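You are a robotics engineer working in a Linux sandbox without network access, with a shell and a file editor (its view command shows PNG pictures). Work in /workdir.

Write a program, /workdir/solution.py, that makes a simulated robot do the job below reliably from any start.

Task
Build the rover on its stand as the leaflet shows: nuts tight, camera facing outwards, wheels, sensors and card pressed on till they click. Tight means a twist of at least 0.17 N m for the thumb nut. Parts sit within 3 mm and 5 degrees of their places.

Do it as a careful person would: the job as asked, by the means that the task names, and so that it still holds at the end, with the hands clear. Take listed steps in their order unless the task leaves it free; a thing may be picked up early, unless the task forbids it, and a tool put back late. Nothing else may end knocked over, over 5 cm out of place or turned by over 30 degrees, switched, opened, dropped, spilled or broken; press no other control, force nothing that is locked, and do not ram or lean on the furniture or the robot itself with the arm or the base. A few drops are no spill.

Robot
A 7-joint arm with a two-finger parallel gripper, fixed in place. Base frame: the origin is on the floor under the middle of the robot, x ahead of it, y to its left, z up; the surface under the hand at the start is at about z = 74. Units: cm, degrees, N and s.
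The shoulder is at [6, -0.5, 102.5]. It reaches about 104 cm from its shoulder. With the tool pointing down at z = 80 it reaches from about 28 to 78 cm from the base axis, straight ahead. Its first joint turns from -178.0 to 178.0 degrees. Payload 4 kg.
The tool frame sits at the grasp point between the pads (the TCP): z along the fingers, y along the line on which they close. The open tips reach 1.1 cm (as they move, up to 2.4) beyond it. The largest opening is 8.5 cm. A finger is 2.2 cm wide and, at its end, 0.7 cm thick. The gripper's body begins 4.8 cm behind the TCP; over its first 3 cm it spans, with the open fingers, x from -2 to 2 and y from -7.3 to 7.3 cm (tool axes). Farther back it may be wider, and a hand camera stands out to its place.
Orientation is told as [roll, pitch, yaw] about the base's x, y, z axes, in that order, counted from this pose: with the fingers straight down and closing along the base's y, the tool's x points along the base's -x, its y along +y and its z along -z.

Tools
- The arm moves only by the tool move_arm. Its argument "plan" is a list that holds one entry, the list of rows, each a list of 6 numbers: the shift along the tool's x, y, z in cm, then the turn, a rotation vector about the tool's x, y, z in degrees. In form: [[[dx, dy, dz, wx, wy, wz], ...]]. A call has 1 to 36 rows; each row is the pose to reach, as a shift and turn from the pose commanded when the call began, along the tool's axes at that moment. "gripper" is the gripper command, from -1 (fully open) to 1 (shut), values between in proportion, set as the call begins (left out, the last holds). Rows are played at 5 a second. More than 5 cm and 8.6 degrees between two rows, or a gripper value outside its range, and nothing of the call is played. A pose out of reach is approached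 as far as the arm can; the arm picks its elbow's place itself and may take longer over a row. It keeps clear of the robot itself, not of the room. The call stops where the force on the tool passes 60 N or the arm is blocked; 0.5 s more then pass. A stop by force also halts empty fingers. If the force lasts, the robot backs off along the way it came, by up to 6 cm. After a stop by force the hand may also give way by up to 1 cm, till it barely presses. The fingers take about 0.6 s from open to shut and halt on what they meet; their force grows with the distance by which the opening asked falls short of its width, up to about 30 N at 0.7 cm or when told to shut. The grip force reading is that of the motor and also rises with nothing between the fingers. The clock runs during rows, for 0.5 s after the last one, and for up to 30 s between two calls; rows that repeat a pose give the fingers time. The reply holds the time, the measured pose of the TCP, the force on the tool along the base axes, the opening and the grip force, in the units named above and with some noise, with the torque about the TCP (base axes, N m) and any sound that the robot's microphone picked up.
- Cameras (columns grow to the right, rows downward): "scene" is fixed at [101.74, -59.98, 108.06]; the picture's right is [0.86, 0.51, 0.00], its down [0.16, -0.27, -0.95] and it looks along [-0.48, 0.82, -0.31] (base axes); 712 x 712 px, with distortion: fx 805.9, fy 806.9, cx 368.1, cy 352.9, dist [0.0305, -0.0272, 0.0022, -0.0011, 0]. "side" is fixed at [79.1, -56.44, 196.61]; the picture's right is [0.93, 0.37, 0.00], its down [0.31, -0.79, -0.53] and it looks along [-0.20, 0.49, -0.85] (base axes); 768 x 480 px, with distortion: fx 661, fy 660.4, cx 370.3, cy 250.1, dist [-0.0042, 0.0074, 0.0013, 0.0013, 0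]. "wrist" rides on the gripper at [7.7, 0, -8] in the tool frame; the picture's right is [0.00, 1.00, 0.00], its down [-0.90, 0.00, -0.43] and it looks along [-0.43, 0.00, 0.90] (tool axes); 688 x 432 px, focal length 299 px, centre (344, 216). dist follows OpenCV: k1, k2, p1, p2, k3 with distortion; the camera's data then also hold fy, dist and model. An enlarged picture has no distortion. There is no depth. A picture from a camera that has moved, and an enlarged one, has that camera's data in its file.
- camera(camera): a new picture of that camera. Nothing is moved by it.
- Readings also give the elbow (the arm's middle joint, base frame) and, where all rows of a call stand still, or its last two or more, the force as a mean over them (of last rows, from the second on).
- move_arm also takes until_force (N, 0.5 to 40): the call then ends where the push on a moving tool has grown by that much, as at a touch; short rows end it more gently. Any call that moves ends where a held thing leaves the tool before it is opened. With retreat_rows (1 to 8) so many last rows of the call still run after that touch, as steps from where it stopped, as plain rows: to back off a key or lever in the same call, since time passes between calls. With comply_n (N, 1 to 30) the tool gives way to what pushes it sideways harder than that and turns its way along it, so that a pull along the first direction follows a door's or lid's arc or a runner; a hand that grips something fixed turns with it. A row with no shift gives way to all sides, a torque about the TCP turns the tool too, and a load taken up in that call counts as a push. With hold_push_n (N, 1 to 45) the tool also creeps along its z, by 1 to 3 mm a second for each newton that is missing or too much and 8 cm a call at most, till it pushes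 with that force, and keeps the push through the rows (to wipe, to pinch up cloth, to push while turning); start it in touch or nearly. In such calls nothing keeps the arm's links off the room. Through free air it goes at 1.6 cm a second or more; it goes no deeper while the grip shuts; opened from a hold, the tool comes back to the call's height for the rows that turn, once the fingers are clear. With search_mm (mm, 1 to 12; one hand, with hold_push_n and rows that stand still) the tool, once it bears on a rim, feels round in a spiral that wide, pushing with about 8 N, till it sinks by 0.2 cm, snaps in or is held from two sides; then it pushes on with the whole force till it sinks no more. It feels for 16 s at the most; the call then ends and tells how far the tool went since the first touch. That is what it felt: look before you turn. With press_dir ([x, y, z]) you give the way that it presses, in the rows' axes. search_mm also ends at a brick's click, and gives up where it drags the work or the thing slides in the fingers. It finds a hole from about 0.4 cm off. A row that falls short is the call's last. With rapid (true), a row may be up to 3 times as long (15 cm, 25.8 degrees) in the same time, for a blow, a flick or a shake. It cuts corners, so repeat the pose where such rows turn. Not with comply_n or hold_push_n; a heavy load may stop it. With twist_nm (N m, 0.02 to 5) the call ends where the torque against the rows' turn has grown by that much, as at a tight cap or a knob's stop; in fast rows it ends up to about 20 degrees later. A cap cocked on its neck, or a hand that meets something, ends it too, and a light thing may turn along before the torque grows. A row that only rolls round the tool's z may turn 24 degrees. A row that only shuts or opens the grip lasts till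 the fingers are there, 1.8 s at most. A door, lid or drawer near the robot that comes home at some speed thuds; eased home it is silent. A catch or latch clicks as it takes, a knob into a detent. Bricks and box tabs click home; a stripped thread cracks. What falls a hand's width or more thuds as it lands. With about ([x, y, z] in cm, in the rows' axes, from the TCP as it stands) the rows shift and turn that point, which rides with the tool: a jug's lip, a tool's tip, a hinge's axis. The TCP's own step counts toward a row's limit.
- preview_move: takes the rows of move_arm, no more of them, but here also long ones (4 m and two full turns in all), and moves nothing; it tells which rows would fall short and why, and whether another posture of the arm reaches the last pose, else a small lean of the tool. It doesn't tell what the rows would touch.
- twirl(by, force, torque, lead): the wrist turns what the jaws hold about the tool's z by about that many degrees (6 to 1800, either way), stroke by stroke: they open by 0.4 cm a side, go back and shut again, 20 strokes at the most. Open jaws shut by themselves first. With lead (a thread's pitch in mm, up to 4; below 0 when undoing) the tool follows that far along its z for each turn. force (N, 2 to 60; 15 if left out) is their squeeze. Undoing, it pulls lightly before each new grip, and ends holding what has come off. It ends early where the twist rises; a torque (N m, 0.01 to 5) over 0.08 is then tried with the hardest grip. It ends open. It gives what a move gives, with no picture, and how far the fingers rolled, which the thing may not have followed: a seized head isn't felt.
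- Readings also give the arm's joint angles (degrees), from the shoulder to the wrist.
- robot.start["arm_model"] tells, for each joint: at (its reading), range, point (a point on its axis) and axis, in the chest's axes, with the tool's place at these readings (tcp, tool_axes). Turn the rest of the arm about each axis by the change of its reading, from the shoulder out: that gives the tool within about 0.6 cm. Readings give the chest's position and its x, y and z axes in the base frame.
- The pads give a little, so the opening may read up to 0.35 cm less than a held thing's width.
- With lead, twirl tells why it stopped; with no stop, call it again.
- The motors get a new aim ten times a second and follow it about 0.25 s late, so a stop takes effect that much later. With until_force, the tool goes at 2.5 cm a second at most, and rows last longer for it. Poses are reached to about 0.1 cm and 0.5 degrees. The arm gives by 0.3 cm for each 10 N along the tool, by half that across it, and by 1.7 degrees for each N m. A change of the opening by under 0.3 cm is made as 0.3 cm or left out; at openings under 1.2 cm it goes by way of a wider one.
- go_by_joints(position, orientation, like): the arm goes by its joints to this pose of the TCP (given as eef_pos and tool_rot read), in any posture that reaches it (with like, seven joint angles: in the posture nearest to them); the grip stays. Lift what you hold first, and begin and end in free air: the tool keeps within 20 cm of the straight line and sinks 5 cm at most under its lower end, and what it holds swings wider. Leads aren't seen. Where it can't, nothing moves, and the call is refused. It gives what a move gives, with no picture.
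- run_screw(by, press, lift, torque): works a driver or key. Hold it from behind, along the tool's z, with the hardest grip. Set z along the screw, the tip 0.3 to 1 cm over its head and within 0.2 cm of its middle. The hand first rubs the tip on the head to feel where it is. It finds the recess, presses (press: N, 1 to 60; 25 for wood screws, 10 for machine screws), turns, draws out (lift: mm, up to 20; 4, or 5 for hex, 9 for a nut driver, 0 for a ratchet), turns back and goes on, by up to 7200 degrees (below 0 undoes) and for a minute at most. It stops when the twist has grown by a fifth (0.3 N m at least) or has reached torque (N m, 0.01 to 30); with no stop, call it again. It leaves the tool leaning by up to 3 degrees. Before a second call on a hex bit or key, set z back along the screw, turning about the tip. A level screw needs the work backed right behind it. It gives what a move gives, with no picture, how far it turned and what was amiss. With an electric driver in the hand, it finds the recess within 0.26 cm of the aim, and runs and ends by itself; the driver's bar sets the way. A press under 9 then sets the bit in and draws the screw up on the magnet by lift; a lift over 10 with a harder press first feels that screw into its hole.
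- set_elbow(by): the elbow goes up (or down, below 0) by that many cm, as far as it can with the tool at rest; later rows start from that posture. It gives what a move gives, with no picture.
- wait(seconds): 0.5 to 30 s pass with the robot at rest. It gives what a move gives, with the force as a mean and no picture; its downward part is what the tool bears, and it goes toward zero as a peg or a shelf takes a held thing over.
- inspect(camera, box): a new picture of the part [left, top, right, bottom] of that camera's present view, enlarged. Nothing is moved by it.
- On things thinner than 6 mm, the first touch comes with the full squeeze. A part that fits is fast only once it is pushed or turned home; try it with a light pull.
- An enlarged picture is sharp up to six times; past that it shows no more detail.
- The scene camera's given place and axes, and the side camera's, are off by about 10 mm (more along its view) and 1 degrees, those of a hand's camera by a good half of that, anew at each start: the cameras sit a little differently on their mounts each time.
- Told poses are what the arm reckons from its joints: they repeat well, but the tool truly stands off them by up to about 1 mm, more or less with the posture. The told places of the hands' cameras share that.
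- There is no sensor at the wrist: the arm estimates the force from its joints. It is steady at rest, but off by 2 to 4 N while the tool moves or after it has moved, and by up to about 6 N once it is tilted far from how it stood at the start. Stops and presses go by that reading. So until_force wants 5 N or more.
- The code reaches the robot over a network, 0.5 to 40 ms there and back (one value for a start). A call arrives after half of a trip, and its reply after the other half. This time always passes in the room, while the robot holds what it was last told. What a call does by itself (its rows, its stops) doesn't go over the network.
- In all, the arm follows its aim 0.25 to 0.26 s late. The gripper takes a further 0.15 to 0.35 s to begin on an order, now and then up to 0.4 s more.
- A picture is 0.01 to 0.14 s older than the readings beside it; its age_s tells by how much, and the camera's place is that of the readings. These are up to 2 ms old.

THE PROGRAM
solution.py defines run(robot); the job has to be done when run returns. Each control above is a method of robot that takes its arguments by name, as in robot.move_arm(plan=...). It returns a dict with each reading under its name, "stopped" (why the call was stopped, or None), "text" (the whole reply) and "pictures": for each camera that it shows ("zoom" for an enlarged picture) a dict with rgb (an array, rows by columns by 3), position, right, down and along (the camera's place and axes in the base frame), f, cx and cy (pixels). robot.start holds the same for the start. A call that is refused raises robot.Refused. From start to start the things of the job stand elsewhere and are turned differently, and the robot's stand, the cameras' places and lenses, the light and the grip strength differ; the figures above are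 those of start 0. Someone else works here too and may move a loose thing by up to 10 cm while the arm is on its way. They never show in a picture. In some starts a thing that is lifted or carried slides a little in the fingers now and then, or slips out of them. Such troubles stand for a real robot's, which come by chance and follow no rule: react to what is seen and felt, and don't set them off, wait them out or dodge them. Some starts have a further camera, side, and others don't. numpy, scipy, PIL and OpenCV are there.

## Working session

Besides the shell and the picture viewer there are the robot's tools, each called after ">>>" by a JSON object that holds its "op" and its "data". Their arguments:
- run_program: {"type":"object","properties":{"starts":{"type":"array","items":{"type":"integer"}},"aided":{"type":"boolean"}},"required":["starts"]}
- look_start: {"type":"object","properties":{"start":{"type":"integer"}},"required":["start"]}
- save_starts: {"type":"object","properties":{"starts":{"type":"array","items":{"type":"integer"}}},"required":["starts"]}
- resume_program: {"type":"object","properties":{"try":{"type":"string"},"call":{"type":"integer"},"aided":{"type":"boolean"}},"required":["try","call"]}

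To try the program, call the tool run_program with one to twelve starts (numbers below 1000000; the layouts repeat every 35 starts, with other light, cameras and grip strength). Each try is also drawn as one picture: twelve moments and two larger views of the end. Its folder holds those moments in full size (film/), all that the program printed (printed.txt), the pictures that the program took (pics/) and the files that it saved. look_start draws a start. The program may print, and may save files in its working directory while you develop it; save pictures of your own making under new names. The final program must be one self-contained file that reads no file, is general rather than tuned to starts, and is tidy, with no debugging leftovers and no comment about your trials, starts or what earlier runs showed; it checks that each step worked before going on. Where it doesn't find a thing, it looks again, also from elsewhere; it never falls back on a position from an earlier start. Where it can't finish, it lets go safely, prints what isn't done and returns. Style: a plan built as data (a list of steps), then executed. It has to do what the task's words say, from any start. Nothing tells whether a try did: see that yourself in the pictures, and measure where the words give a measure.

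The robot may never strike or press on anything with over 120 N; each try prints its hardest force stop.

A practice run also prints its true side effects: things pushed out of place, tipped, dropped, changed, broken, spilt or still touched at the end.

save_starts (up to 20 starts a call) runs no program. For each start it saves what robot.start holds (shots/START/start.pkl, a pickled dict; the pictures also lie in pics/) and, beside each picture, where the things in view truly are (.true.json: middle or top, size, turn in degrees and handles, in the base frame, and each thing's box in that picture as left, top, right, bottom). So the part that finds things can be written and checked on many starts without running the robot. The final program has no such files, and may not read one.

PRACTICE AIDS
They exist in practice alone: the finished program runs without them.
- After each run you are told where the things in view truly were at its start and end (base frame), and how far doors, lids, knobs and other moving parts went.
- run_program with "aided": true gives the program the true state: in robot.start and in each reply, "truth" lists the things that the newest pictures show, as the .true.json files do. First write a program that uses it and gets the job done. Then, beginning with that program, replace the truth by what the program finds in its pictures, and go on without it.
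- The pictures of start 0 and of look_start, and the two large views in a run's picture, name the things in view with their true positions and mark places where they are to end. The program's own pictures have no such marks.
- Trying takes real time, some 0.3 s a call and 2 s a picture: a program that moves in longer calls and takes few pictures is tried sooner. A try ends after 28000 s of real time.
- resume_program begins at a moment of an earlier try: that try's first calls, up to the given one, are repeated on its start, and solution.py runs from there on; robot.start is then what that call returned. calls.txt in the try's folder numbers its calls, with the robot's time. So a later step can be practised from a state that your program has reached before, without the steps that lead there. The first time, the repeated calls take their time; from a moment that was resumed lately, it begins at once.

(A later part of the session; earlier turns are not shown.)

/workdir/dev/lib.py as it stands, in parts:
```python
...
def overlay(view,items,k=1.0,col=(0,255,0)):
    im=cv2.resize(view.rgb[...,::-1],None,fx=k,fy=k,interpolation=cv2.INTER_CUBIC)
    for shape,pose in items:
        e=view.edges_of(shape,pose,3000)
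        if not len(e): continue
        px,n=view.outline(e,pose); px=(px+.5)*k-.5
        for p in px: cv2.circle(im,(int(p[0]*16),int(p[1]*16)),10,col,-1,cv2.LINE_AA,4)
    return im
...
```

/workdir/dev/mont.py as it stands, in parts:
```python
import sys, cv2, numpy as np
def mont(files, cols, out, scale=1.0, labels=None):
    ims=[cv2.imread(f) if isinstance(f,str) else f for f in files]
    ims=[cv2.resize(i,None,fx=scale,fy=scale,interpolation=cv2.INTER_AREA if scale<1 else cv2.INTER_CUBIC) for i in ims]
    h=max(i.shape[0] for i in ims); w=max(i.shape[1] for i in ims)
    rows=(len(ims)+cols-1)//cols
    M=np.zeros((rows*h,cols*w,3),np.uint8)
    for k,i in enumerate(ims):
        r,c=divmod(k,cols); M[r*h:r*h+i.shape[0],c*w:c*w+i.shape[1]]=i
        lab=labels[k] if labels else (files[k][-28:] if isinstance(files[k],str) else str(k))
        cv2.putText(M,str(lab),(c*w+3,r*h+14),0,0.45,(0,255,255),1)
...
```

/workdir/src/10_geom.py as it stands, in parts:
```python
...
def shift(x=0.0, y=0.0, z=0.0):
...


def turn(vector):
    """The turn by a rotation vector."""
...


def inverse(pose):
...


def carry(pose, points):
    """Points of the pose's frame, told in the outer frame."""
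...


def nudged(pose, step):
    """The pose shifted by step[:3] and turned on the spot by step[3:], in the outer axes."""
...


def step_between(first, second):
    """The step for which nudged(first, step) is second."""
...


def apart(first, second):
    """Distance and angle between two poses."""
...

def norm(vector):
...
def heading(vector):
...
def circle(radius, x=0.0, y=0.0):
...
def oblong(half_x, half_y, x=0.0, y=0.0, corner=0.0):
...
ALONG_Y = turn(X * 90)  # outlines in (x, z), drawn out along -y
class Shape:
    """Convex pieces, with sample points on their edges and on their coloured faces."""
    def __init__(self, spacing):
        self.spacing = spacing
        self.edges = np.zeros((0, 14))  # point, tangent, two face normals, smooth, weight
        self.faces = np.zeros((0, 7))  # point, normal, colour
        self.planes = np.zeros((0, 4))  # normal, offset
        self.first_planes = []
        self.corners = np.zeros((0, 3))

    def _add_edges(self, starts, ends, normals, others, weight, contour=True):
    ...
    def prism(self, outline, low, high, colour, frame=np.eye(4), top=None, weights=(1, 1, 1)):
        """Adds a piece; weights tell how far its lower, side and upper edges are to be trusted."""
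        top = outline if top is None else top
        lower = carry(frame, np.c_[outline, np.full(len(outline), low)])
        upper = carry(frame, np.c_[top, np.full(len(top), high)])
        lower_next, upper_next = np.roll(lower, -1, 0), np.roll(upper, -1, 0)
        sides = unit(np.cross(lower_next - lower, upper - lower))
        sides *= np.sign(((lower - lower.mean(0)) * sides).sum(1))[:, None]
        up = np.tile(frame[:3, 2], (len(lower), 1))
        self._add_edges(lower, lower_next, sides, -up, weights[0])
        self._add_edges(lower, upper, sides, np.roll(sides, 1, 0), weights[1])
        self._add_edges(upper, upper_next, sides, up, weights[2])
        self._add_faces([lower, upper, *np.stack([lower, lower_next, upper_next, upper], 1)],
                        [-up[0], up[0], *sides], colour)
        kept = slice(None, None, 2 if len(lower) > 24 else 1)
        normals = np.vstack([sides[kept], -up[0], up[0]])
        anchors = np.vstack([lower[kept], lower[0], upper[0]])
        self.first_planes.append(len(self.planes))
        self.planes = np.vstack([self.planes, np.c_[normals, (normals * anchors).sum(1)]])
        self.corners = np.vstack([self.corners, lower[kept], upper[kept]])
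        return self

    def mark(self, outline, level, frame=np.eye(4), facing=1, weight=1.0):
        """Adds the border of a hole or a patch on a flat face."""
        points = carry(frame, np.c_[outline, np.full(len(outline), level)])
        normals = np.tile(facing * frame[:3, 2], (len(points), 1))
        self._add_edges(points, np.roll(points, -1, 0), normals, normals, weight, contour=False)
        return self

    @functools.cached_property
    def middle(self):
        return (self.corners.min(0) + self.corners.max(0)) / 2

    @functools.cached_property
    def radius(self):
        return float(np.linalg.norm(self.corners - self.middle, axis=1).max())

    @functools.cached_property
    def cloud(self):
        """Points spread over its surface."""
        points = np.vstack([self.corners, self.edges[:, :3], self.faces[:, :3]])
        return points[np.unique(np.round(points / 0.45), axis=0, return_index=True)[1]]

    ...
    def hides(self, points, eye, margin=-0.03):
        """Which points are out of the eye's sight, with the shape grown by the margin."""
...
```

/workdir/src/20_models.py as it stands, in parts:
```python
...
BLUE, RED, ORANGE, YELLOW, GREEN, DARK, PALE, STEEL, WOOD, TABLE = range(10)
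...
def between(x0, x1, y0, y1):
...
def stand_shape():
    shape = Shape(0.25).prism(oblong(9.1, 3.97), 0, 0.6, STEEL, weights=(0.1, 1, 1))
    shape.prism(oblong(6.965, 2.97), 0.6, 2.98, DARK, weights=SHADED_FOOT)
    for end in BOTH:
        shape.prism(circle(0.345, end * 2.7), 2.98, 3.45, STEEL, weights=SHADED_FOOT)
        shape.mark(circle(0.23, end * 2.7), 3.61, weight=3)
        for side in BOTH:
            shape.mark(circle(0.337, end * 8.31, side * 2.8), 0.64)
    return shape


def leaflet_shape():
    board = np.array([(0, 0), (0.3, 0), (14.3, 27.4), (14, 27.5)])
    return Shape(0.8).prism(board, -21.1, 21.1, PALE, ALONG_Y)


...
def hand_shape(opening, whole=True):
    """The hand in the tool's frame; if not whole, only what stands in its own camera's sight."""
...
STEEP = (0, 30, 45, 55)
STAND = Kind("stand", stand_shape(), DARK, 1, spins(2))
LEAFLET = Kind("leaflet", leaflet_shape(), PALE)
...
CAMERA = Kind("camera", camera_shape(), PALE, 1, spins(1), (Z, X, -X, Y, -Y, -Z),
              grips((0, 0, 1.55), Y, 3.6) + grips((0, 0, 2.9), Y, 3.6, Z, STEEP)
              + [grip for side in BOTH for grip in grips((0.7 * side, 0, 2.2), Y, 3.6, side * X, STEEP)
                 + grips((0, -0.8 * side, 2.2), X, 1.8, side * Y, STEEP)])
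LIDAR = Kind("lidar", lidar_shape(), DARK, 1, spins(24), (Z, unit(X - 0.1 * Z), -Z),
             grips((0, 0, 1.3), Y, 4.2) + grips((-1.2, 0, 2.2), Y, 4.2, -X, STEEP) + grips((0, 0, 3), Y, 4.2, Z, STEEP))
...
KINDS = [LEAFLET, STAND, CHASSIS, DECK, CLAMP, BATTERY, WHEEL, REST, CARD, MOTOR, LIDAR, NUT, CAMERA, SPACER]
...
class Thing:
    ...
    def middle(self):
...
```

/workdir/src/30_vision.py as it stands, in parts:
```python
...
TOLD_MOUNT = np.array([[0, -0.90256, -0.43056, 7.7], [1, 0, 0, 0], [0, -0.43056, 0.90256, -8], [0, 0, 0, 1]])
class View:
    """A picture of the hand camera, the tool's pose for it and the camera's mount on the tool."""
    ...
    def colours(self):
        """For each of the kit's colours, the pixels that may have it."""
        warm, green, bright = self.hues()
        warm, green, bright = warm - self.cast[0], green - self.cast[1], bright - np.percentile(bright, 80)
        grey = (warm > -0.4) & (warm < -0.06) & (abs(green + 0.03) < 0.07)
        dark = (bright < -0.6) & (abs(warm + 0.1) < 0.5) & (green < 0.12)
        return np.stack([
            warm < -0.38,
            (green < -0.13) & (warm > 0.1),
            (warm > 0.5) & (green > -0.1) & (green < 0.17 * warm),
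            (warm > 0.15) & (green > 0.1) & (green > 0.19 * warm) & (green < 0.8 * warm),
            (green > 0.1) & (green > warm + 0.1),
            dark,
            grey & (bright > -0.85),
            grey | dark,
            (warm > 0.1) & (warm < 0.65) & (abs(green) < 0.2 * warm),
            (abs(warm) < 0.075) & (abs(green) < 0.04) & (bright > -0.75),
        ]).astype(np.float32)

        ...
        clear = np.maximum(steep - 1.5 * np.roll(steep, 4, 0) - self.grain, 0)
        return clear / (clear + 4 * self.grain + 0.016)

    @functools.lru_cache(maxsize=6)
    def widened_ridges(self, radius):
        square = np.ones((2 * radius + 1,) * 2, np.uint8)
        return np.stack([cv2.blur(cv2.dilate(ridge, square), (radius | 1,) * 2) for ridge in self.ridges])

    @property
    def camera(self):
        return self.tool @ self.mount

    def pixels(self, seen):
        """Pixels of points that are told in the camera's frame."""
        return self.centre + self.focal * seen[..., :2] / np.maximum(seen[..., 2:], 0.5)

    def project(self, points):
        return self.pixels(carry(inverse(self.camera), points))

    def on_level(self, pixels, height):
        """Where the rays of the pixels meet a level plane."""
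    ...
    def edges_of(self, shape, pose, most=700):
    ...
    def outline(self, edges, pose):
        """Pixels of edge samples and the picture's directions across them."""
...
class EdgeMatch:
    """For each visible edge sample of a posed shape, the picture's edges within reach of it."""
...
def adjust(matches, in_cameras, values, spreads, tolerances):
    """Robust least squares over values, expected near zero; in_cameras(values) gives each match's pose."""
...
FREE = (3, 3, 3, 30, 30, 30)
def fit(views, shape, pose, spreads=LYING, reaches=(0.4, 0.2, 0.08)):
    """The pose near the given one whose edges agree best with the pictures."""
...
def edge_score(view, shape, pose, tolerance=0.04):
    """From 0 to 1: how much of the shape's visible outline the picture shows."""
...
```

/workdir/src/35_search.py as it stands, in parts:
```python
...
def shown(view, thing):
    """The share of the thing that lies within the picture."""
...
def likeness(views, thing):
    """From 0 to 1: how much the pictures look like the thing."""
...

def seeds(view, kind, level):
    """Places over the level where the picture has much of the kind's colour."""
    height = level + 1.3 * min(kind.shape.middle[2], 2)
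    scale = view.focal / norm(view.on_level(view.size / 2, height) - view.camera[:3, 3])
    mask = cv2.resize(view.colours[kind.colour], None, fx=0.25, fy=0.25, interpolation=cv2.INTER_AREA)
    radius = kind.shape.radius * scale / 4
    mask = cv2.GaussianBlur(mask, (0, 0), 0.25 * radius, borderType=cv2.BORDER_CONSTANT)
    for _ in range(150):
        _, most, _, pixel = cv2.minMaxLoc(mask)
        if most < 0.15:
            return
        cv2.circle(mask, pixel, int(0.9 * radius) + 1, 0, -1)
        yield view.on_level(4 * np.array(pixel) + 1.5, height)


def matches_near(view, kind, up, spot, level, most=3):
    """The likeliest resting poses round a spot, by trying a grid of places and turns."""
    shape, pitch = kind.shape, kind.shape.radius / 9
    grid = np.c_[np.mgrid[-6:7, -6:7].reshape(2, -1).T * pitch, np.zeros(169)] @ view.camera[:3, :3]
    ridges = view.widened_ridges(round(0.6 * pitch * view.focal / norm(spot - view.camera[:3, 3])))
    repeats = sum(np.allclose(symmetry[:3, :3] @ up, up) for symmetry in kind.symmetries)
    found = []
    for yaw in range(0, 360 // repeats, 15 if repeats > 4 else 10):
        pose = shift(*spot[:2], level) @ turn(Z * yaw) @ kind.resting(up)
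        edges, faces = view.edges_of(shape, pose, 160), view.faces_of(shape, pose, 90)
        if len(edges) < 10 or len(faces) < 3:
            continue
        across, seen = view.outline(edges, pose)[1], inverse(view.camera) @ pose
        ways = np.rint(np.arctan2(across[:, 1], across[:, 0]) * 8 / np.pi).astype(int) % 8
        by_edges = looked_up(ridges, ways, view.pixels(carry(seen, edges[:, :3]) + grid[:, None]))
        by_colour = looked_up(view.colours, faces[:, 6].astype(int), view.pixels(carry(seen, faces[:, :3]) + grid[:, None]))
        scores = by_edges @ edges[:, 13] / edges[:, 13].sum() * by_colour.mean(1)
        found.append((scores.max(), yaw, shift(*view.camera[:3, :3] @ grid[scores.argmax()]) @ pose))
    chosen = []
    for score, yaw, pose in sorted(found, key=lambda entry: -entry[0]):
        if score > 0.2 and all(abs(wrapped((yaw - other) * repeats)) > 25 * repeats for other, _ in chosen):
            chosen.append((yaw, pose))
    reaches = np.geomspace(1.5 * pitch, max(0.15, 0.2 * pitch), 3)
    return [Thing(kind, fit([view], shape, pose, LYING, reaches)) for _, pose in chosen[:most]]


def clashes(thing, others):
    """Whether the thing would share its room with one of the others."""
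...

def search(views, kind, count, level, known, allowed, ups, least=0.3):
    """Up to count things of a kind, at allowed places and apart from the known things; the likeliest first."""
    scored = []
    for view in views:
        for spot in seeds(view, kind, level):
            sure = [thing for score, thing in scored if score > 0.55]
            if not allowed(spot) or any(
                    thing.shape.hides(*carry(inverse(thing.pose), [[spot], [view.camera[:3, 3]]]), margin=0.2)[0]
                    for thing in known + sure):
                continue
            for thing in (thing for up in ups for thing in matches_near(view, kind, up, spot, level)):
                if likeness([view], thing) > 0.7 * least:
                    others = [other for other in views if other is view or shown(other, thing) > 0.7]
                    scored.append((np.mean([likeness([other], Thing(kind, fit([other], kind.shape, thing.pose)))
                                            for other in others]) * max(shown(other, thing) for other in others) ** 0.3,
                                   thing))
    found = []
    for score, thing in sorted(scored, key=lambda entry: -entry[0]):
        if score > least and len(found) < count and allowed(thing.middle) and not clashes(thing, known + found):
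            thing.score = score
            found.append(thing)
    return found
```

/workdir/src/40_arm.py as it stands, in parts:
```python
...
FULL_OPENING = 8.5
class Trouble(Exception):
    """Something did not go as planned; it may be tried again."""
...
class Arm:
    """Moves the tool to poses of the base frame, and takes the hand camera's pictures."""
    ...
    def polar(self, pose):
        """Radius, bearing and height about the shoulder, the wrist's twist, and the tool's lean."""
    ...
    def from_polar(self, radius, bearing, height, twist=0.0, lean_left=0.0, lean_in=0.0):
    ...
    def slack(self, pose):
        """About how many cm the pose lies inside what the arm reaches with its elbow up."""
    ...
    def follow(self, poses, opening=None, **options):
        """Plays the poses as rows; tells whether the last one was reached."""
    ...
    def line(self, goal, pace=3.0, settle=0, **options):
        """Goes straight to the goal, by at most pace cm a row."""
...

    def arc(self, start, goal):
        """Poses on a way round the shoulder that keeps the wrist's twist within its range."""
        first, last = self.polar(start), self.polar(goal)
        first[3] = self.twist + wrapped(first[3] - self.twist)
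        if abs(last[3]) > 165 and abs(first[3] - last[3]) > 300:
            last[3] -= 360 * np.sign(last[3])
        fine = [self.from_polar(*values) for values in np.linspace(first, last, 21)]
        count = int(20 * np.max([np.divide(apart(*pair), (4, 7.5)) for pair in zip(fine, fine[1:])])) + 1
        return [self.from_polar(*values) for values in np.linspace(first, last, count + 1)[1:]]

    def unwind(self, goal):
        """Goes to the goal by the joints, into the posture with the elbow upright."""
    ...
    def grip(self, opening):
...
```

View /tmp/a.png

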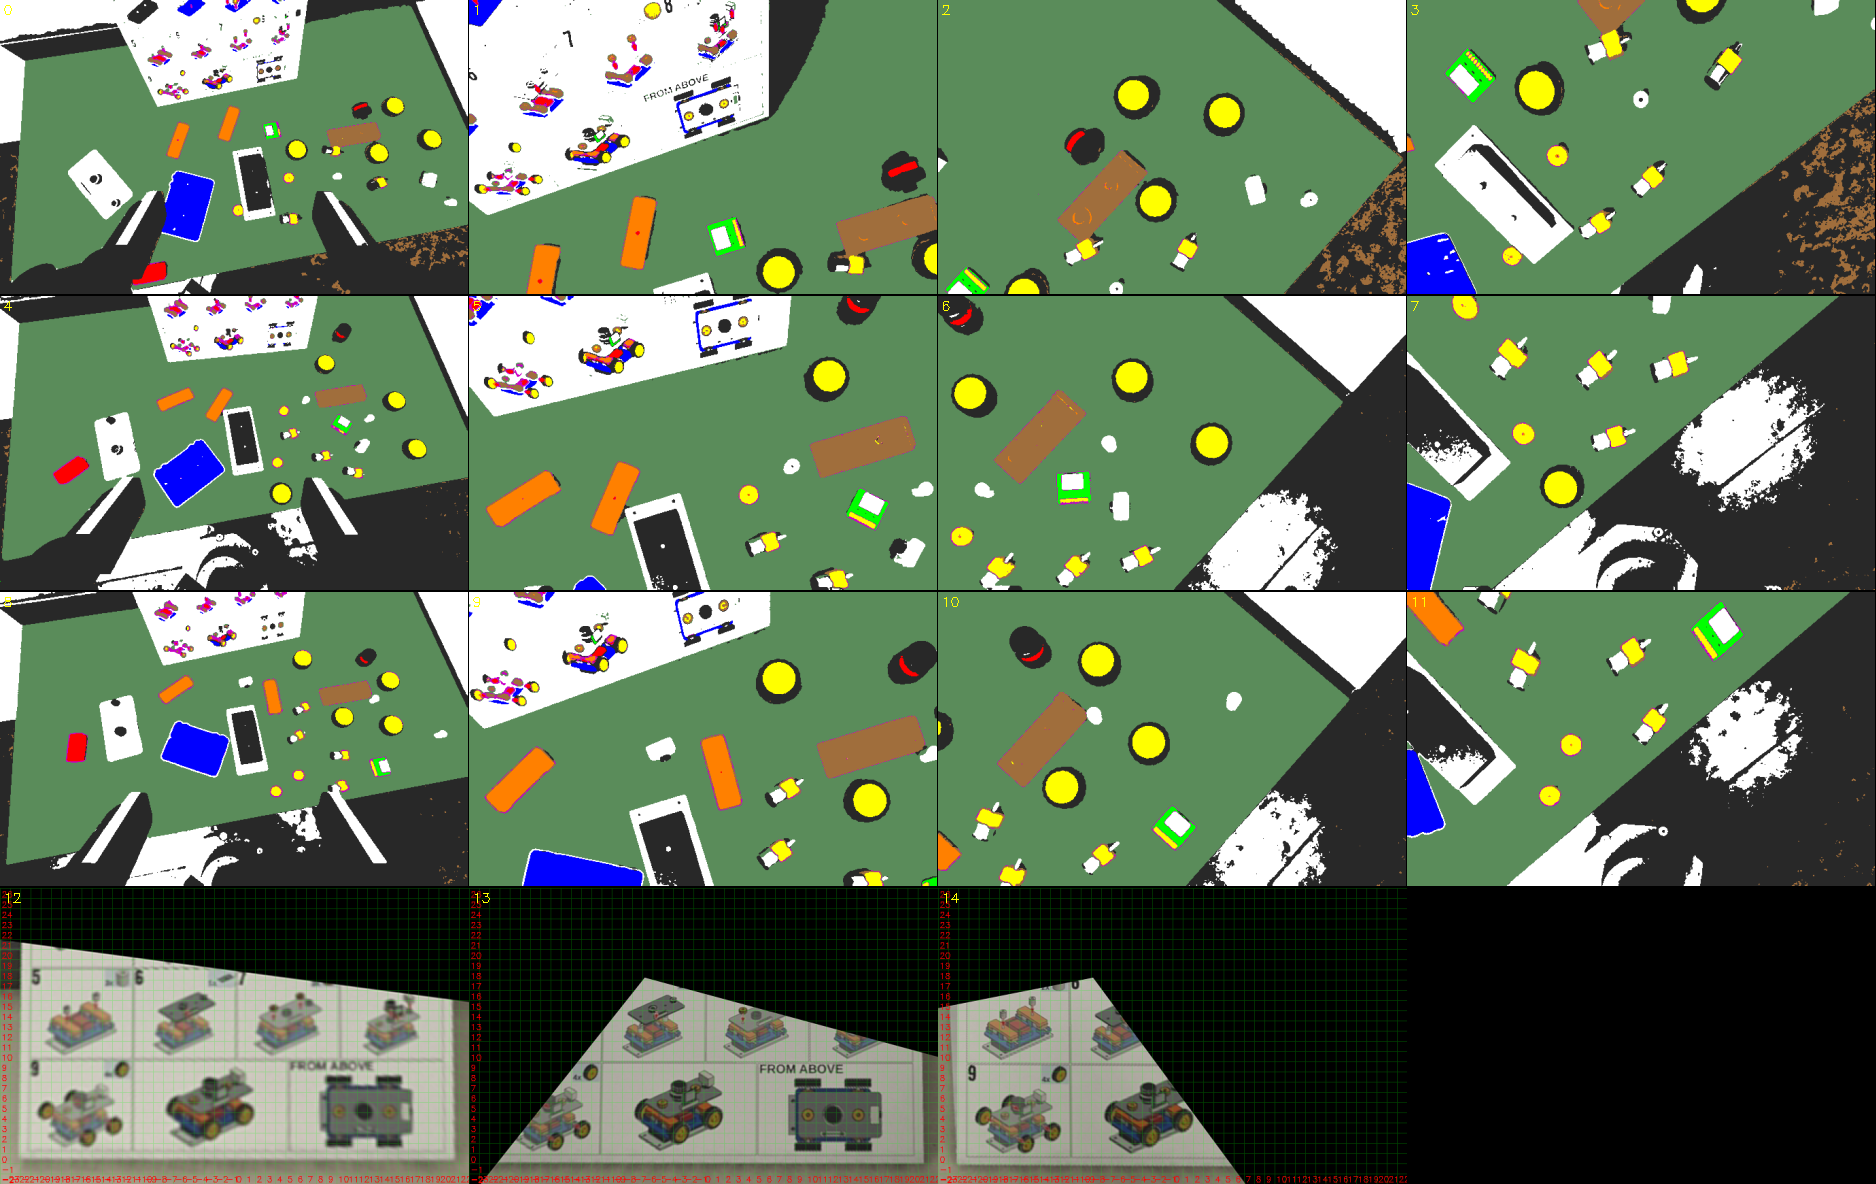

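```bash
cd /workdir && python - <<'E'
s=open('src/20_models.py').read()
s=s.replace('''    return Shape(0.8).prism(board, -21.1, 21.1, PALE, ALONG_Y)
''','''    shape = Shape(0.8).prism(board, -21.1, 21.1, PALE, ALONG_Y)
    for panel in ((0.9, 9.7, -20.2, 20.2), (9.7, 18.5, -20.2, 0), (0.9, 18.5, 10.1, 20.2)):
        shape.mark(between(*panel), 0.02, turn(Y * -63.02), weight=0.5)
    return shape
''')
s=s.replace('''    shape.prism(oblong(6.965, 2.97), 0.6, 2.98, DARK,''','''    shape.prism(oblong(6.965, 2.97), 0.6, 2.98, STEEL,''').replace('stand_shape(), DARK, 1','stand_shape(), STEEL, 1')
s=s.replace('''    @property
    def corners(self):
        return carry(self.pose, self.shape.corners)
''','''    @property
    def cloud(self):
        return carry(self.pose, self.shape.cloud)
''')
open('src/20_models.py','w').write(s)
s=open('src/30_vision.py').read()
s=s.replace("dark = (bright < -0.6) & (abs(warm + 0.1) < 0.5) & (green < 0.12)","dark = (bright < -0.95) & (abs(warm + 0.1) < 0.6) & (green < 0.12) | grey & (bright < -0.3)")
s=s.replace("(abs(green) < 0.2 * warm),","(abs(green) < 0.2 * warm) & (bright > -0.9),")
s=s.replace("(bright > -0.75),","(bright > -0.85),")
open('src/30_vision.py','w').write(s)
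s=open('src/35_search.py').read()
s=s.replace("def seeds(view, kind, level):","def seeds(view, kind, level, allowed):")
s=s.replace('''    radius = kind.shape.radius * scale / 4
    mask = cv2.GaussianBlur(mask, (0, 0),''','''    spots = view.on_level(4 * np.indices(mask.shape[::-1]).T + 1.5, height)
    mask *= allowed(spots.reshape(-1, 3)).reshape(mask.shape)
    radius = kind.shape.radius * scale / 4
    mask = cv2.GaussianBlur(mask, (0, 0),''')
s=s.replace("yield view.on_level(4 * np.array(pixel) + 1.5, height)","yield spots[pixel[::-1]]")
s=s.replace("seeds(view, kind, level):\n            sure","seeds(view, kind, level, allowed):\n            sure")
s=s.replace('''            if not allowed(spot) or any(
                    thing.shape.hides(*carry(inverse(thing.pose), [[spot], [view.camera[:3, 3]]]), margin=0.2)[0]
                    for thing in known + sure):''','''            if any(thing.shape.hides(*carry(inverse(thing.pose), [[spot], [view.camera[:3, 3]]]), margin=0.2)[0]
                   for thing in known + sure):''')
s=s.replace("allowed(thing.middle) and","allowed(thing.middle[None])[0] and")
open('src/35_search.py','w').write(s)
s=open('src/40_arm.py').read()
s=s.replace('''    def arc(self, start''','''    def trim(self, goal):
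        """Takes out the little by which the tool stands off the goal."""
        for _ in range(3):
            distance, angle = apart(self.pose, goal)
            if distance < 0.025 and angle < 0.3:
                break
            self.follow([nudged(self.aim, step_between(self.pose, goal))] * 2)
        if apart(self.pose, goal)[0] < 0.2:
            self.aim = goal

    def arc(self, start''')
open('src/40_arm.py','w').write(s)
E
cat > src/50_bench.py <<'E'

# ---------------------------------------------------------------- the bench

def gap(shape, pose, cloud, most=2.0):
    """The least distance from the posed shape to the cloud's points."""
    points = carry(inverse(pose), cloud)
    points = points[((points > shape.corners.min(0) - most) & (points < shape.corners.max(0) + most)).all(1)]
    return min(most, shape.distance(points).min()) if len(points) else most


def lowest(shape, pose):
    return float(carry(pose, shape.corners)[:, 2].min())


class Bench:
    """Knows what stands where, and moves the hand about without touching it."""

    def __init__(self, arm):
        self.arm, self.level, self.table = arm, 74.0, None
        self.things = []
        self.held, self.in_hand = None, None  # the thing in the fingers, and its pose in the tool's frame

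    def the(self, kind):
        return next(thing for thing in self.things if thing.kind is kind)

    def others(self, *left_out):
        return [thing for thing in self.things if thing is not self.held and thing not in left_out]

    def cloud(self, *left_out):
        return np.vstack([np.zeros((0, 3))] + [thing.cloud for thing in self.others(*left_out)])

    def on_table(self, points, margin=-0.5):
        return self.table.distance(points * (1, 1, 0)) < -margin

    # ---- moving about

    def is_free(self, tool, cloud, margin):
        bodies = [(hand_shape(round(self.arm.opening, 1)), tool)]
        bodies += [(self.held.shape, tool @ self.in_hand)] if self.held else []
        return all(min(lowest(*body) - self.level, gap(*body, cloud, margin + 1)) > margin for body in bodies)

    def travel(self, goal, margin=1.2):
        """Goes up, across and down to the goal, no higher than is needed."""
        arm, cloud = self.arm, self.cloud()
        for rise, sink in sorted(itertools.product((0, 1.5, 3, 5, 7, 10, 13, 17, 22, 30), repeat=2), key=sum):
            way = [shift(z=rise) @ arm.aim]
            way += arm.arc(way[0], shift(z=sink) @ goal)
            halves = [nudged(a, step_between(a, b) / 2) for a, b in zip(way, way[1:])]
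            if all(arm.slack(pose) > -0.7 and self.is_free(pose, cloud, margin) for pose in way[::-1] + halves):
                break
        else:
            raise Trouble("there is no free way")
        if not ((not rise or arm.line(way[0])) and arm.follow(way[1:] + way[-1:])
                and (not sink or arm.line(goal, 1.5, settle=1))):
            raise Trouble(f"the arm did not arrive: {arm.reply['stopped']}")

    def viewpoint(self, spot, distance, twist=0):
        """A pose from which the hand camera has a clear sight of the spot."""
        arm, cloud = self.arm, self.cloud()
        bearing = heading(spot - arm.shoulder)
        for lean, turned in itertools.product((0, -15, 15, -30, -45, -55), (twist, 0, 90, -90)):
            tool = arm.from_polar(0, bearing, 0, turned, 0, lean)
            tool[:3, 3] = spot - tool[:3, :3] @ (5.8 - 0.24 * distance, 0, distance)
            if arm.slack(tool) > 1 and self.is_free(tool, cloud, 2):
                return tool
        raise Trouble("there is no place to look from")

    def look(self, points=None, margin=1.0, at=()):
        """A picture for measuring the things in at; all others may stand in their way."""
        view = self.arm.look(points, margin)
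        if self.held:
            self.held.pose = view.tool @ self.in_hand
        if at:
            view.screens += [(thing.shape, thing.pose) for thing in self.things if thing not in at and shown(view, thing)]
        return view

    # ---- finding things

    def find_table(self):
        """Looks from high up, first the way that the arm points and then towards the table's middle."""
        arm, rim, bearing = self.arm, [], self.arm.polar(self.arm.pose)[1]
        for _ in range(3):
            arm.unwind(arm.from_polar(42, bearing, self.level + 44, 0, 0, -38))
            arm.cast = None
            arm.grip(FULL_OPENING)
            view = arm.look()
            mask = cv2.morphologyEx(view.colours[TABLE].astype(np.uint8), cv2.MORPH_OPEN, np.ones((5, 5)))
            borders = cv2.findContours(mask, cv2.RETR_EXTERNAL, cv2.CHAIN_APPROX_SIMPLE)[0]
            if not borders:
                bearing += 50
                continue
            rim.append(view.on_level(max(borders, key=cv2.contourArea)[:, 0], self.level)[:, :2])
            corners = cv2.boxPoints(cv2.minAreaRect(np.vstack(rim).astype(np.float32)))
            self.table, arm.cast = Shape(500).prism(corners, -500, 500, TABLE), view.cast
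            bearing, before = heading(self.table.middle - arm.shoulder), bearing
            if abs(bearing - before) < 8:
                return view
        raise Trouble("the table was not found")

    def add_from(self, views, kinds, any_way_up=False):
        for kind in kinds:
            missing = kind.count - sum(thing.kind is kind for thing in self.things)
            if missing:
                ups = kind.ups if any_way_up or kind in (LIDAR, CAMERA) else kind.ups[:1]
                self.things += search(views, kind, missing, self.level, self.others(), self.on_table, ups)

    def calibrate(self):
        """Finds the camera's true mount, and the stand's exact pose, from views all round the stand."""
        arm, stand, matches = self.arm, self.the(STAND), []
        top = carry(stand.pose, (0, 0, 3))
        for twist, lean in ((0, 0), (-90, 0), (-90, 40), (-170, 0), (90, 0), (90, -40)):
            tool = arm.from_polar(0, heading(top - arm.shoulder), 0, twist, lean)
            tool[:3, 3] = top - tool[:3, :3] @ (1.5, 0, 13 if lean else 9)
            self.travel(tool)
            view = self.look(stand.cloud, 1.5)
            poses = [fit([view], stand.shape, guess.pose, FREE, (0.6, 0.4, 0.2, 0.1))
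                     for guess in matches_near(view, STAND, Z, stand.middle, self.level)]
            scores = [edge_score(view, stand.shape, pose) for pose in poses]
            if scores and max(scores) > 0.45:
                matches.append(EdgeMatch(view, stand.shape, poses[int(np.argmax(scores))], 0.08))
        if len(matches) < 5:
            raise Trouble("the stand could not be measured")
        values = adjust(matches, lambda at: [inverse(match.view.tool @ nudged(TOLD_MOUNT, at[:6]))
                                             @ nudged(stand.pose, at[6:]) for match in matches],
                        np.zeros(12), (1, 1, 1, 1, 1, 1, 3, 3, 1, 0.05, 0.05, 9), np.geomspace(3, 0.04, 12))
        arm.mount, stand.pose = nudged(TOLD_MOUNT, values[:6]), nudged(stand.pose, values[6:])
        self.level, stand.fitted = stand.pose[2, 3], True

    def fan(self, offset=0):
        """Pictures of all the table that is within reach."""
        arm, views = self.arm, []
        ahead = heading(self.table.middle - arm.shoulder) + offset
        for radius, aside, lean in ((56, -15, -28), (56, -46, -28), (44, -40, -8), (44, 0, -8), (44, 40, -8),
                                    (56, 46, -28), (56, 15, -28)):
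            self.travel(arm.from_polar(radius, ahead + aside, self.level + 35, 0, 0, lean))
            views.append(self.look(carry(arm.pose, [(14, 0, 30), (-18, 0, 30)]), 0))
        return views

    def survey(self):
        self.things = []
        self.add_from([self.find_table()], [LEAFLET, STAND])
        if len(self.things) < 2:
            self.add_from(self.fan(), [LEAFLET, STAND])
        if not any(thing.kind is STAND for thing in self.things):
            raise Trouble("the stand was not found")
        self.calibrate()
        for offset in (0, 12, -12):
            self.add_from(self.fan(offset), KINDS, any_way_up=offset != 0)
            if len(self.things) == sum(kind.count for kind in KINDS):
                return

E
cat > dev/tail_log.py <<'E'

# ======== development only
import pickle, time, traceback
PICS=[]
def _overlay(view,items,col=(0,255,0)):
    im=view.rgb[...,::-1].copy()
    for shape,pose in items:
        e=view.edges_of(shape,pose,1500)
        if not len(e): continue
        for p in view.outline(e,pose)[0]: cv2.circle(im,(int(p[0]*16),int(p[1]*16)),8,col,-1,cv2.LINE_AA,4)
    return im
_look=Arm.look
def _look2(self,*a,**k):
    v=_look(self,*a,**k); v.index=len(PICS)
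    PICS.append(dict(png=cv2.imencode('.png',v.rgb)[1],f=v.focal,centre=v.centre,tool=v.tool,mount=v.mount,cast=v.cast,opening=self.opening,clock=self.reply['clock']))
    return v
Arm.look=_look2
np.set_printoptions(precision=3,suppress=True,linewidth=200,legacy='1.25')
E
cat > dev/tail_survey.py <<'E'
def run(robot):
    arm=Arm(robot); b=Bench(arm); t=time.time()
    try: b.survey()
    except Exception: traceback.print_exc(); print(traceback.format_exc())
    pickle.dump(dict(pics=PICS,things=[(t.kind.name,t.pose,t.score) for t in b.things],level=b.level,table=b.table.corners),open('log.pkl','wb'))
    print(len(PICS),step_between(TOLD_MOUNT,arm.mount),round(b.level,3),round(time.time()-t),' '.join(f'{t.kind.name[:3]}{t.score:.2f}' for t in b.things))
E
cat >> dev/lib.py <<'E'
def load(run):
    return pickle.load(open(glob.glob(f'/workdir/runs/{run}/log.pkl')[-1],'rb'))
def view_of(p,mount=None):
    cam=p['tool']@TOLD_MOUNT
    v=View(dict(rgb=cv2.imdecode(p['png'],1),f=p['f'],cx=p['centre'][0]+.5,cy=p['centre'][1]+.5,position=cam[:3,3],right=cam[:3,0],down=cam[:3,1],along=cam[:3,2]),p['mount'] if mount is None else mount,p['cast'])
    v.screens.append((hand_shape(round(p['opening'],1),False),v.tool)); return v
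KIND={k.name:k for k in KINDS}
E
cd dev && cat > d3.py <<'E'
from lib import *
ims=[]
for n in (35,36,37,38):
    log=pickle.load(open(f'../runs/007_start{n}/log.pkl','rb'))
    w=View(log[0][1],TOLD_MOUNT); w.screens.append((hand_shape(8.5,False),w.tool))
    b=Bench(None); view=w
    mask = cv2.morphologyEx(view.colours[TABLE].astype(np.uint8), cv2.MORPH_OPEN, np.ones((5, 5)))
    borders = cv2.findContours(mask, cv2.RETR_EXTERNAL, cv2.CHAIN_APPROX_SIMPLE)[0]
    r=cv2.minAreaRect(view.on_level(max(borders, key=cv2.contourArea)[:, 0], 74)[:, :2].astype(np.float32)); print(r)
    b.table=Shape(500).prism(cv2.boxPoints(r),-500,500,TABLE)
    t=time.time(); b.add_from([w],[LEAFLET,STAND])
    vs=[View(l[1],TOLD_MOUNT,w.cast) for l in log[1:]]
    b.add_from(vs,KINDS)
    print(round(time.time()-t),len(b.things),' '.join(f'{t.kind.name[:3]}{t.score:.2f}' for t in b.things))
    ims.append(overlay(w,[(t.shape,t.pose) for t in b.things],1.35))
mont(ims,2,'/tmp/a.png')
E
time python d3.py
```

```text
Still running in the background as job /tmp/bash_jobs.1000/f42c88585f56 (pid 1999).
```

View /tmp/a.png

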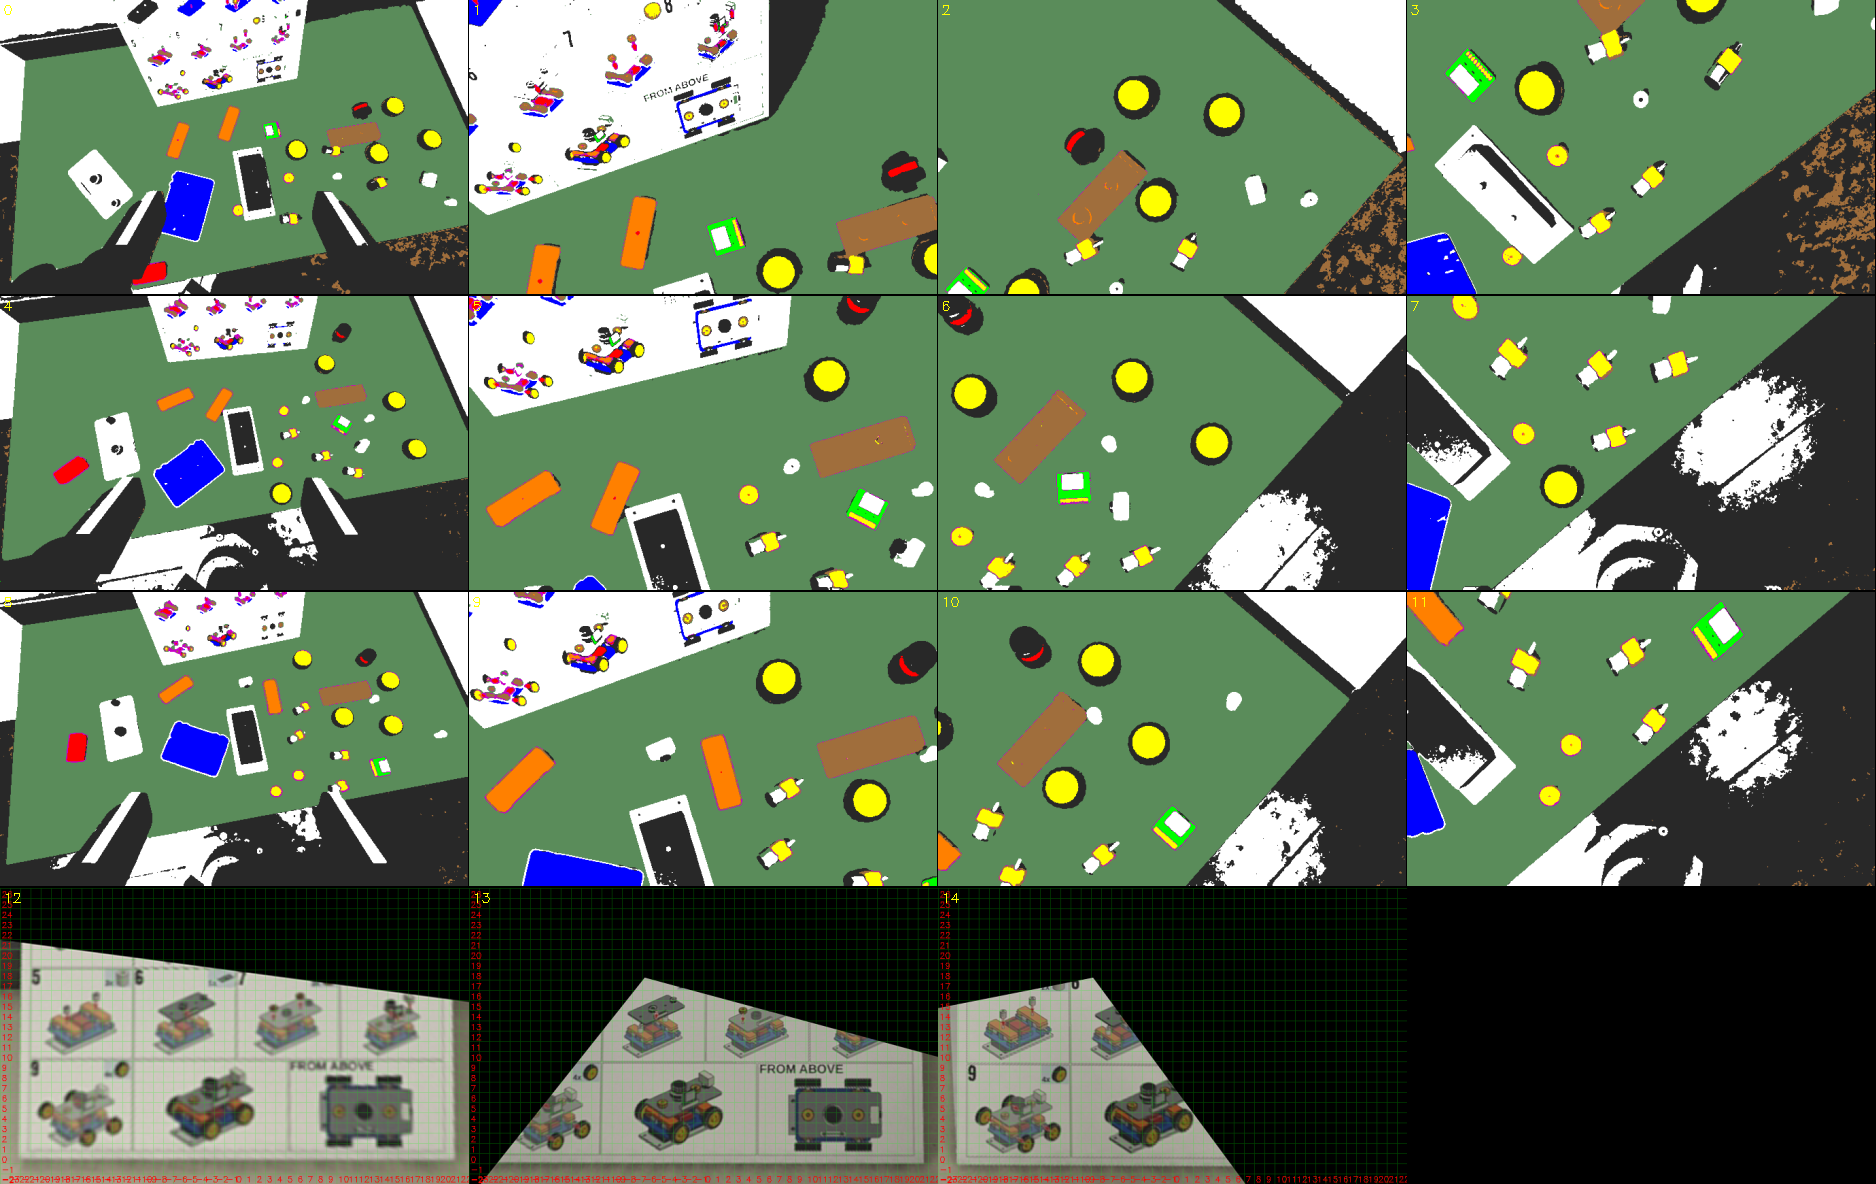

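```bash
kill -INT -- -$(cat /tmp/bash_jobs.1000/f42c88585f56/pid); sleep 2; kill -- -$(cat /tmp/bash_jobs.1000/f42c88585f56/pid); cat /tmp/bash_jobs.1000/f42c88585f56/stdout; tail -5 /tmp/bash_jobs.1000/f42c88585f56/stderr
```

```text
((56.663936614990234, 31.43756866455078), (68.24629211425781, 124.85081481933594), 45.03321838378906)
261 23 lea0.32 sta0.77 cha0.43 dec0.66 cla0.72 cla0.70 bat0.51 whe0.61 whe0.57 whe0.55 whe0.55 woo0.66 car0.56 mot0.44 mot0.43 mot0.43 mot0.36 lid0.54 thu0.52 thu0.43 cam0.68 spa0.70 spa0.65
((57.26713943481445, 40.559757232666016), (69.78864288330078, 127.21405792236328), 44.011314392089844)
257 22 sta0.75 cha0.36 dec0.61 cla0.69 cla0.69 bat0.54 whe0.50 whe0.49 whe0.48 whe0.46 woo0.68 car0.58 mot0.47 mot0.39 mot0.37 mot0.34 lid0.60 thu0.61 thu0.38 cam0.64 spa0.76 spa0.68
((63.666622161865234, 40.0274772644043), (69.90235137939453, 126.87544250488281), 44.64242172241211)
           ~~~~~~~~~~~~~~~~~~~~~~~~~~~~~~~~~~~~~~~~~~~~~~~~~~~~~~~~~~~^^^^
    def _all(a, axis=None, dtype=None, out=None, keepdims=False, *, where=True):
    
KeyboardInterruptbash: kill: (-1999) - No such process
```

```bash
cd /workdir/dev && sed -i 's/for n in (35,36,37,38):/for n in map(int,sys.argv[1:]):/; s/    b.add_from(vs,KINDS)/    for k in KINDS:\n        t1=time.time(); b.add_from(vs,[k]); print(k.name,round(time.time()-t1,1),end="; ")/' d3.py && timeout 500 python -m cProfile -s tottime d3.py 35 2>&1 | head -32 | cut -c1-250; env | grep -i thread
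```

```text
((56.663936614990234, 31.43756866455078), (68.24629211425781, 124.85081481933594), 45.03321838378906)
leaflet 0.0; stand 0.0; chassis 1.9; deck 7.8; clamp 0.3; battery 0.6; wheel 0.4; wooden rest 1.0; card 0.2; motor 3.1; lidar 42.9; thumb nut 0.5; camera 220.3; spacer 5.4; 289 23 lea0.32 sta0.77 cha0.43 dec0.66 cla0.72 cla0.70 bat0.51 whe0.61 whe0.5
         60608911 function calls (60594231 primitive calls) in 287.309 seconds

   Ordered by: internal time

   ncalls  tottime  percall  cumtime  percall filename:lineno(function)
   949367   53.144    0.000   53.144    0.000 30_vision.py:75(pixels)
     3474   36.730    0.011  256.486    0.074 35_search.py:47(matches_near)
   173794   28.606    0.000   42.530    0.000 35_search.py:4(looked_up)
  2256372   23.071    0.000   23.071    0.000 {method 'reduce' of 'numpy.ufunc' objects}
   240267   16.715    0.000   26.332    0.000 10_geom.py:187(hides)
  2062345    9.923    0.000   10.220    0.000 10_geom.py:40(carry)
   115796    9.306    0.000   50.149    0.000 30_vision.py:101(edges_of)
   496263    7.707    0.000    8.727    0.000 _methods.py:98(_clip)
   480747    6.947    0.000    6.947    0.000 {method 'reduceat' of 'numpy.ufunc' objects}
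   197412    5.943    0.000    5.943    0.000 {remap}
    32902    5.618    0.000   42.991    0.001 30_vision.py:133(__init__)
    91095    5.155    0.000   28.368    0.000 30_vision.py:108(faces_of)
  1678378    5.023    0.000    5.023    0.000 {method 'astype' of 'numpy.ndarray' objects}
   520098    4.612    0.000    4.612    0.000 {Rodrigues}
  1034158    4.085    0.000    6.481    0.000 10_geom.py:33(inverse)
    24678    3.772    0.000   23.817    0.001 30_vision.py:167(adjust)
   617948    3.459    0.000   13.250    0.000 _linalg.py:2623(norm)
   543500    3.448    0.000   13.235    0.000 10_geom.py:68(unit)
  1844875    3.229    0.000    4.412    0.000 _twodim_base_impl.py:176(eye)
   156292    2.379    0.000    2.910    0.000 30_vision.py:159(gaps)
   191908    2.318    0.000    3.458    0.000 function_base.py:26(linspace)
   206891    2.190    0.000   39.227    0.000 30_vision.py:91(sees)
   223341    2.033    0.000    3.407    0.000 30_vision.py:88(holds)
   679519    1.786    0.000    2.667    0.000 numeric.py:1420(normalize_axis_tuple)
   115709    1.603    0.000    9.676    0.000 30_vision.py:114(outline)
```

```bash
cd /workdir && python - <<'E'
s=open('src/35_search.py').read()
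i=s.index('def seeds'); j=s.index('def matches_near')
s=s[:i]+'''def seeds(view, kind, level, known, allowed):
    """Places over the level where the picture has much of the kind's colour, with how much."""
    height = level + 1.3 * min(kind.shape.middle[2], 2)
    scale = view.focal / norm(view.on_level(view.size / 2, height) - view.camera[:3, 3]) / 4
    mask = cv2.resize(view.colours[kind.colour], None, fx=0.25, fy=0.25, interpolation=cv2.INTER_AREA)
    pixels = 4 * np.indices(mask.shape[::-1]).T + 1.5
    mask *= allowed(view.on_level(pixels.reshape(-1, 2), level)).reshape(mask.shape)
    for shape, pose in [(thing.shape, thing.pose) for thing in known] + view.screens:
        for piece in shape.pieces:
            cv2.fillConvexPoly(mask, cv2.convexHull(np.rint(view.project(carry(pose, piece)) / 4 - 0.4).astype(np.int32)), 0)
    radius = kind.shape.radius * scale
    mask = cv2.GaussianBlur(mask, (0, 0), 0.25 * radius, borderType=cv2.BORDER_CONSTANT)
    for _ in range(12):
        _, most, _, pixel = cv2.minMaxLoc(mask)
        if most > 0.2:
            cv2.circle(mask, pixel, int(0.9 * radius) + 1, 0, -1)
            yield most, view, view.on_level(pixels[pixel[::-1]], height)


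'''+s[j:]
i=s.index('def search')
s=s[:i]+'''def search(views, kind, count, level, known, allowed, ups, least=0.22):
    """Up to count things of a kind, at allowed places and apart from the known things; the likeliest first."""
    spots = sorted((seed for view in views for seed in seeds(view, kind, level, known, allowed)), key=lambda seed: -seed[0])
    scored, found = [], []
    for _, view, spot in spots[:8 + 6 * count]:
        for thing in (thing for up in ups for thing in matches_near(view, kind, up, spot, level)):
            if likeness([view], thing) > 0.7 * least and allowed(thing.middle[None])[0]:
                others = [other for other in views if other is view or shown(other, thing) > 0.7]
                scores = [likeness([other], Thing(kind, fit([other], kind.shape, thing.pose))) for other in others]
                scored.append((np.mean(scores) * max(shown(other, thing) for other in others) ** 0.3, thing))
    for score, thing in sorted(scored, key=lambda entry: -entry[0]):
        if score > least and len(found) < count and not clashes(thing, known + found):
            thing.score = score
            found.append(thing)
    return found

'''
open('src/35_search.py','w').write(s)
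s=open('src/10_geom.py').read()
s=s.replace("        self.corners = np.zeros((0, 3))\n","        self.pieces = []  # the corners of each\n")
s=s.replace("        self.corners = np.vstack([self.corners, lower[kept], upper[kept]])\n","        self.pieces.append(np.vstack([lower[kept], upper[kept]]))\n")
s=s.replace('''    @functools.cached_property
    def middle''','''    @functools.cached_property
    def corners(self):
        return np.vstack(self.pieces)

    @functools.cached_property
    def middle''')
open('src/10_geom.py','w').write(s)
s=open('src/50_bench.py').read()
s=s.replace("def on_table(self, points, margin=-0.5)","def on_table(self, points, margin=0.0)")
open('src/50_bench.py','w').write(s)
E
cd dev; timeout 500 python d3.py 35 36 37 38 | cut -c1-450
```

```text
((56.663936614990234, 31.43756866455078), (68.24629211425781, 124.85081481933594), 45.03321838378906)
leaflet 0.0; stand 0.0; chassis 1.4; deck 3.2; clamp 1.3; battery 0.4; wheel 0.6; wooden rest 1.3; card 2.4; motor 2.3; lidar 2.6; thumb nut 0.4; camera 9.8; spacer 0.2; 28 21 lea0.35 sta0.77 cha0.43 dec0.66 cla0.74 cla0.70 bat0.51 whe0.61 whe0.59 whe0.56 whe0.54 woo0.66 car0.65 mot0.44 mot0.43 mot0.43 mot0.36 lid0.54 thu0.52 thu0.43 cam0.27
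((57.26713943481445, 40.559757232666016), (69.78864288330078, 127.21405792236328), 44.011314392089844)
leaflet 0.5; stand 0.0; chassis 1.2; deck 2.4; clamp 1.1; battery 0.6; wheel 0.4; wooden rest 1.3; card 2.5; motor 2.7; lidar 2.6; thumb nut 0.3; camera 9.5; spacer 0.2; 27 21 sta0.75 cha0.36 dec0.61 cla0.70 cla0.69 bat0.54 whe0.50 whe0.49 whe0.46 whe0.46 woo0.68 car0.58 mot0.47 mot0.39 mot0.37 mot0.34 lid0.60 thu0.61 thu0.38 cam0.28 spa0.29
((63.666622161865234, 40.0274772644043), (69.90235137939453, 126.87544250488281), 44.64242172241211)
leaflet 0.8; stand 0.0; chassis 1.1; deck 2.0; clamp 0.7; battery 1.1; wheel 0.4; wooden rest 1.1; card 1.1; motor 2.4; lidar 2.0; thumb nut 0.6; camera 8.9; spacer 0.4; 24 23 sta0.63 lea0.39 cha0.52 dec0.52 cla0.68 cla0.51 bat0.51 whe0.56 whe0.54 whe0.51 whe0.50 woo0.44 car0.62 mot0.38 mot0.35 mot0.35 mot0.34 lid0.55 thu0.55 thu0.51 cam0.59 spa0.52 spa0.46
((63.63926315307617, 38.57139587402344), (70.08453369140625, 128.08624267578125), 45.141380310058594)
leaflet 0.7; stand 0.0; chassis 1.4; deck 2.2; clamp 0.9; battery 0.6; wheel 0.4; wooden rest 1.1; card 1.2; motor 2.1; lidar 1.8; thumb nut 0.5; camera 9.5; spacer 0.3; 25 20 sta0.57 lea0.32 cha0.29 dec0.43 cla0.57 cla0.54 bat0.27 whe0.47 whe0.43 whe0.37 whe0.26 woo0.41 car0.31 mot0.37 lid0.35 thu0.39 thu0.36 cam0.58 spa0.68 spa0.34
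```

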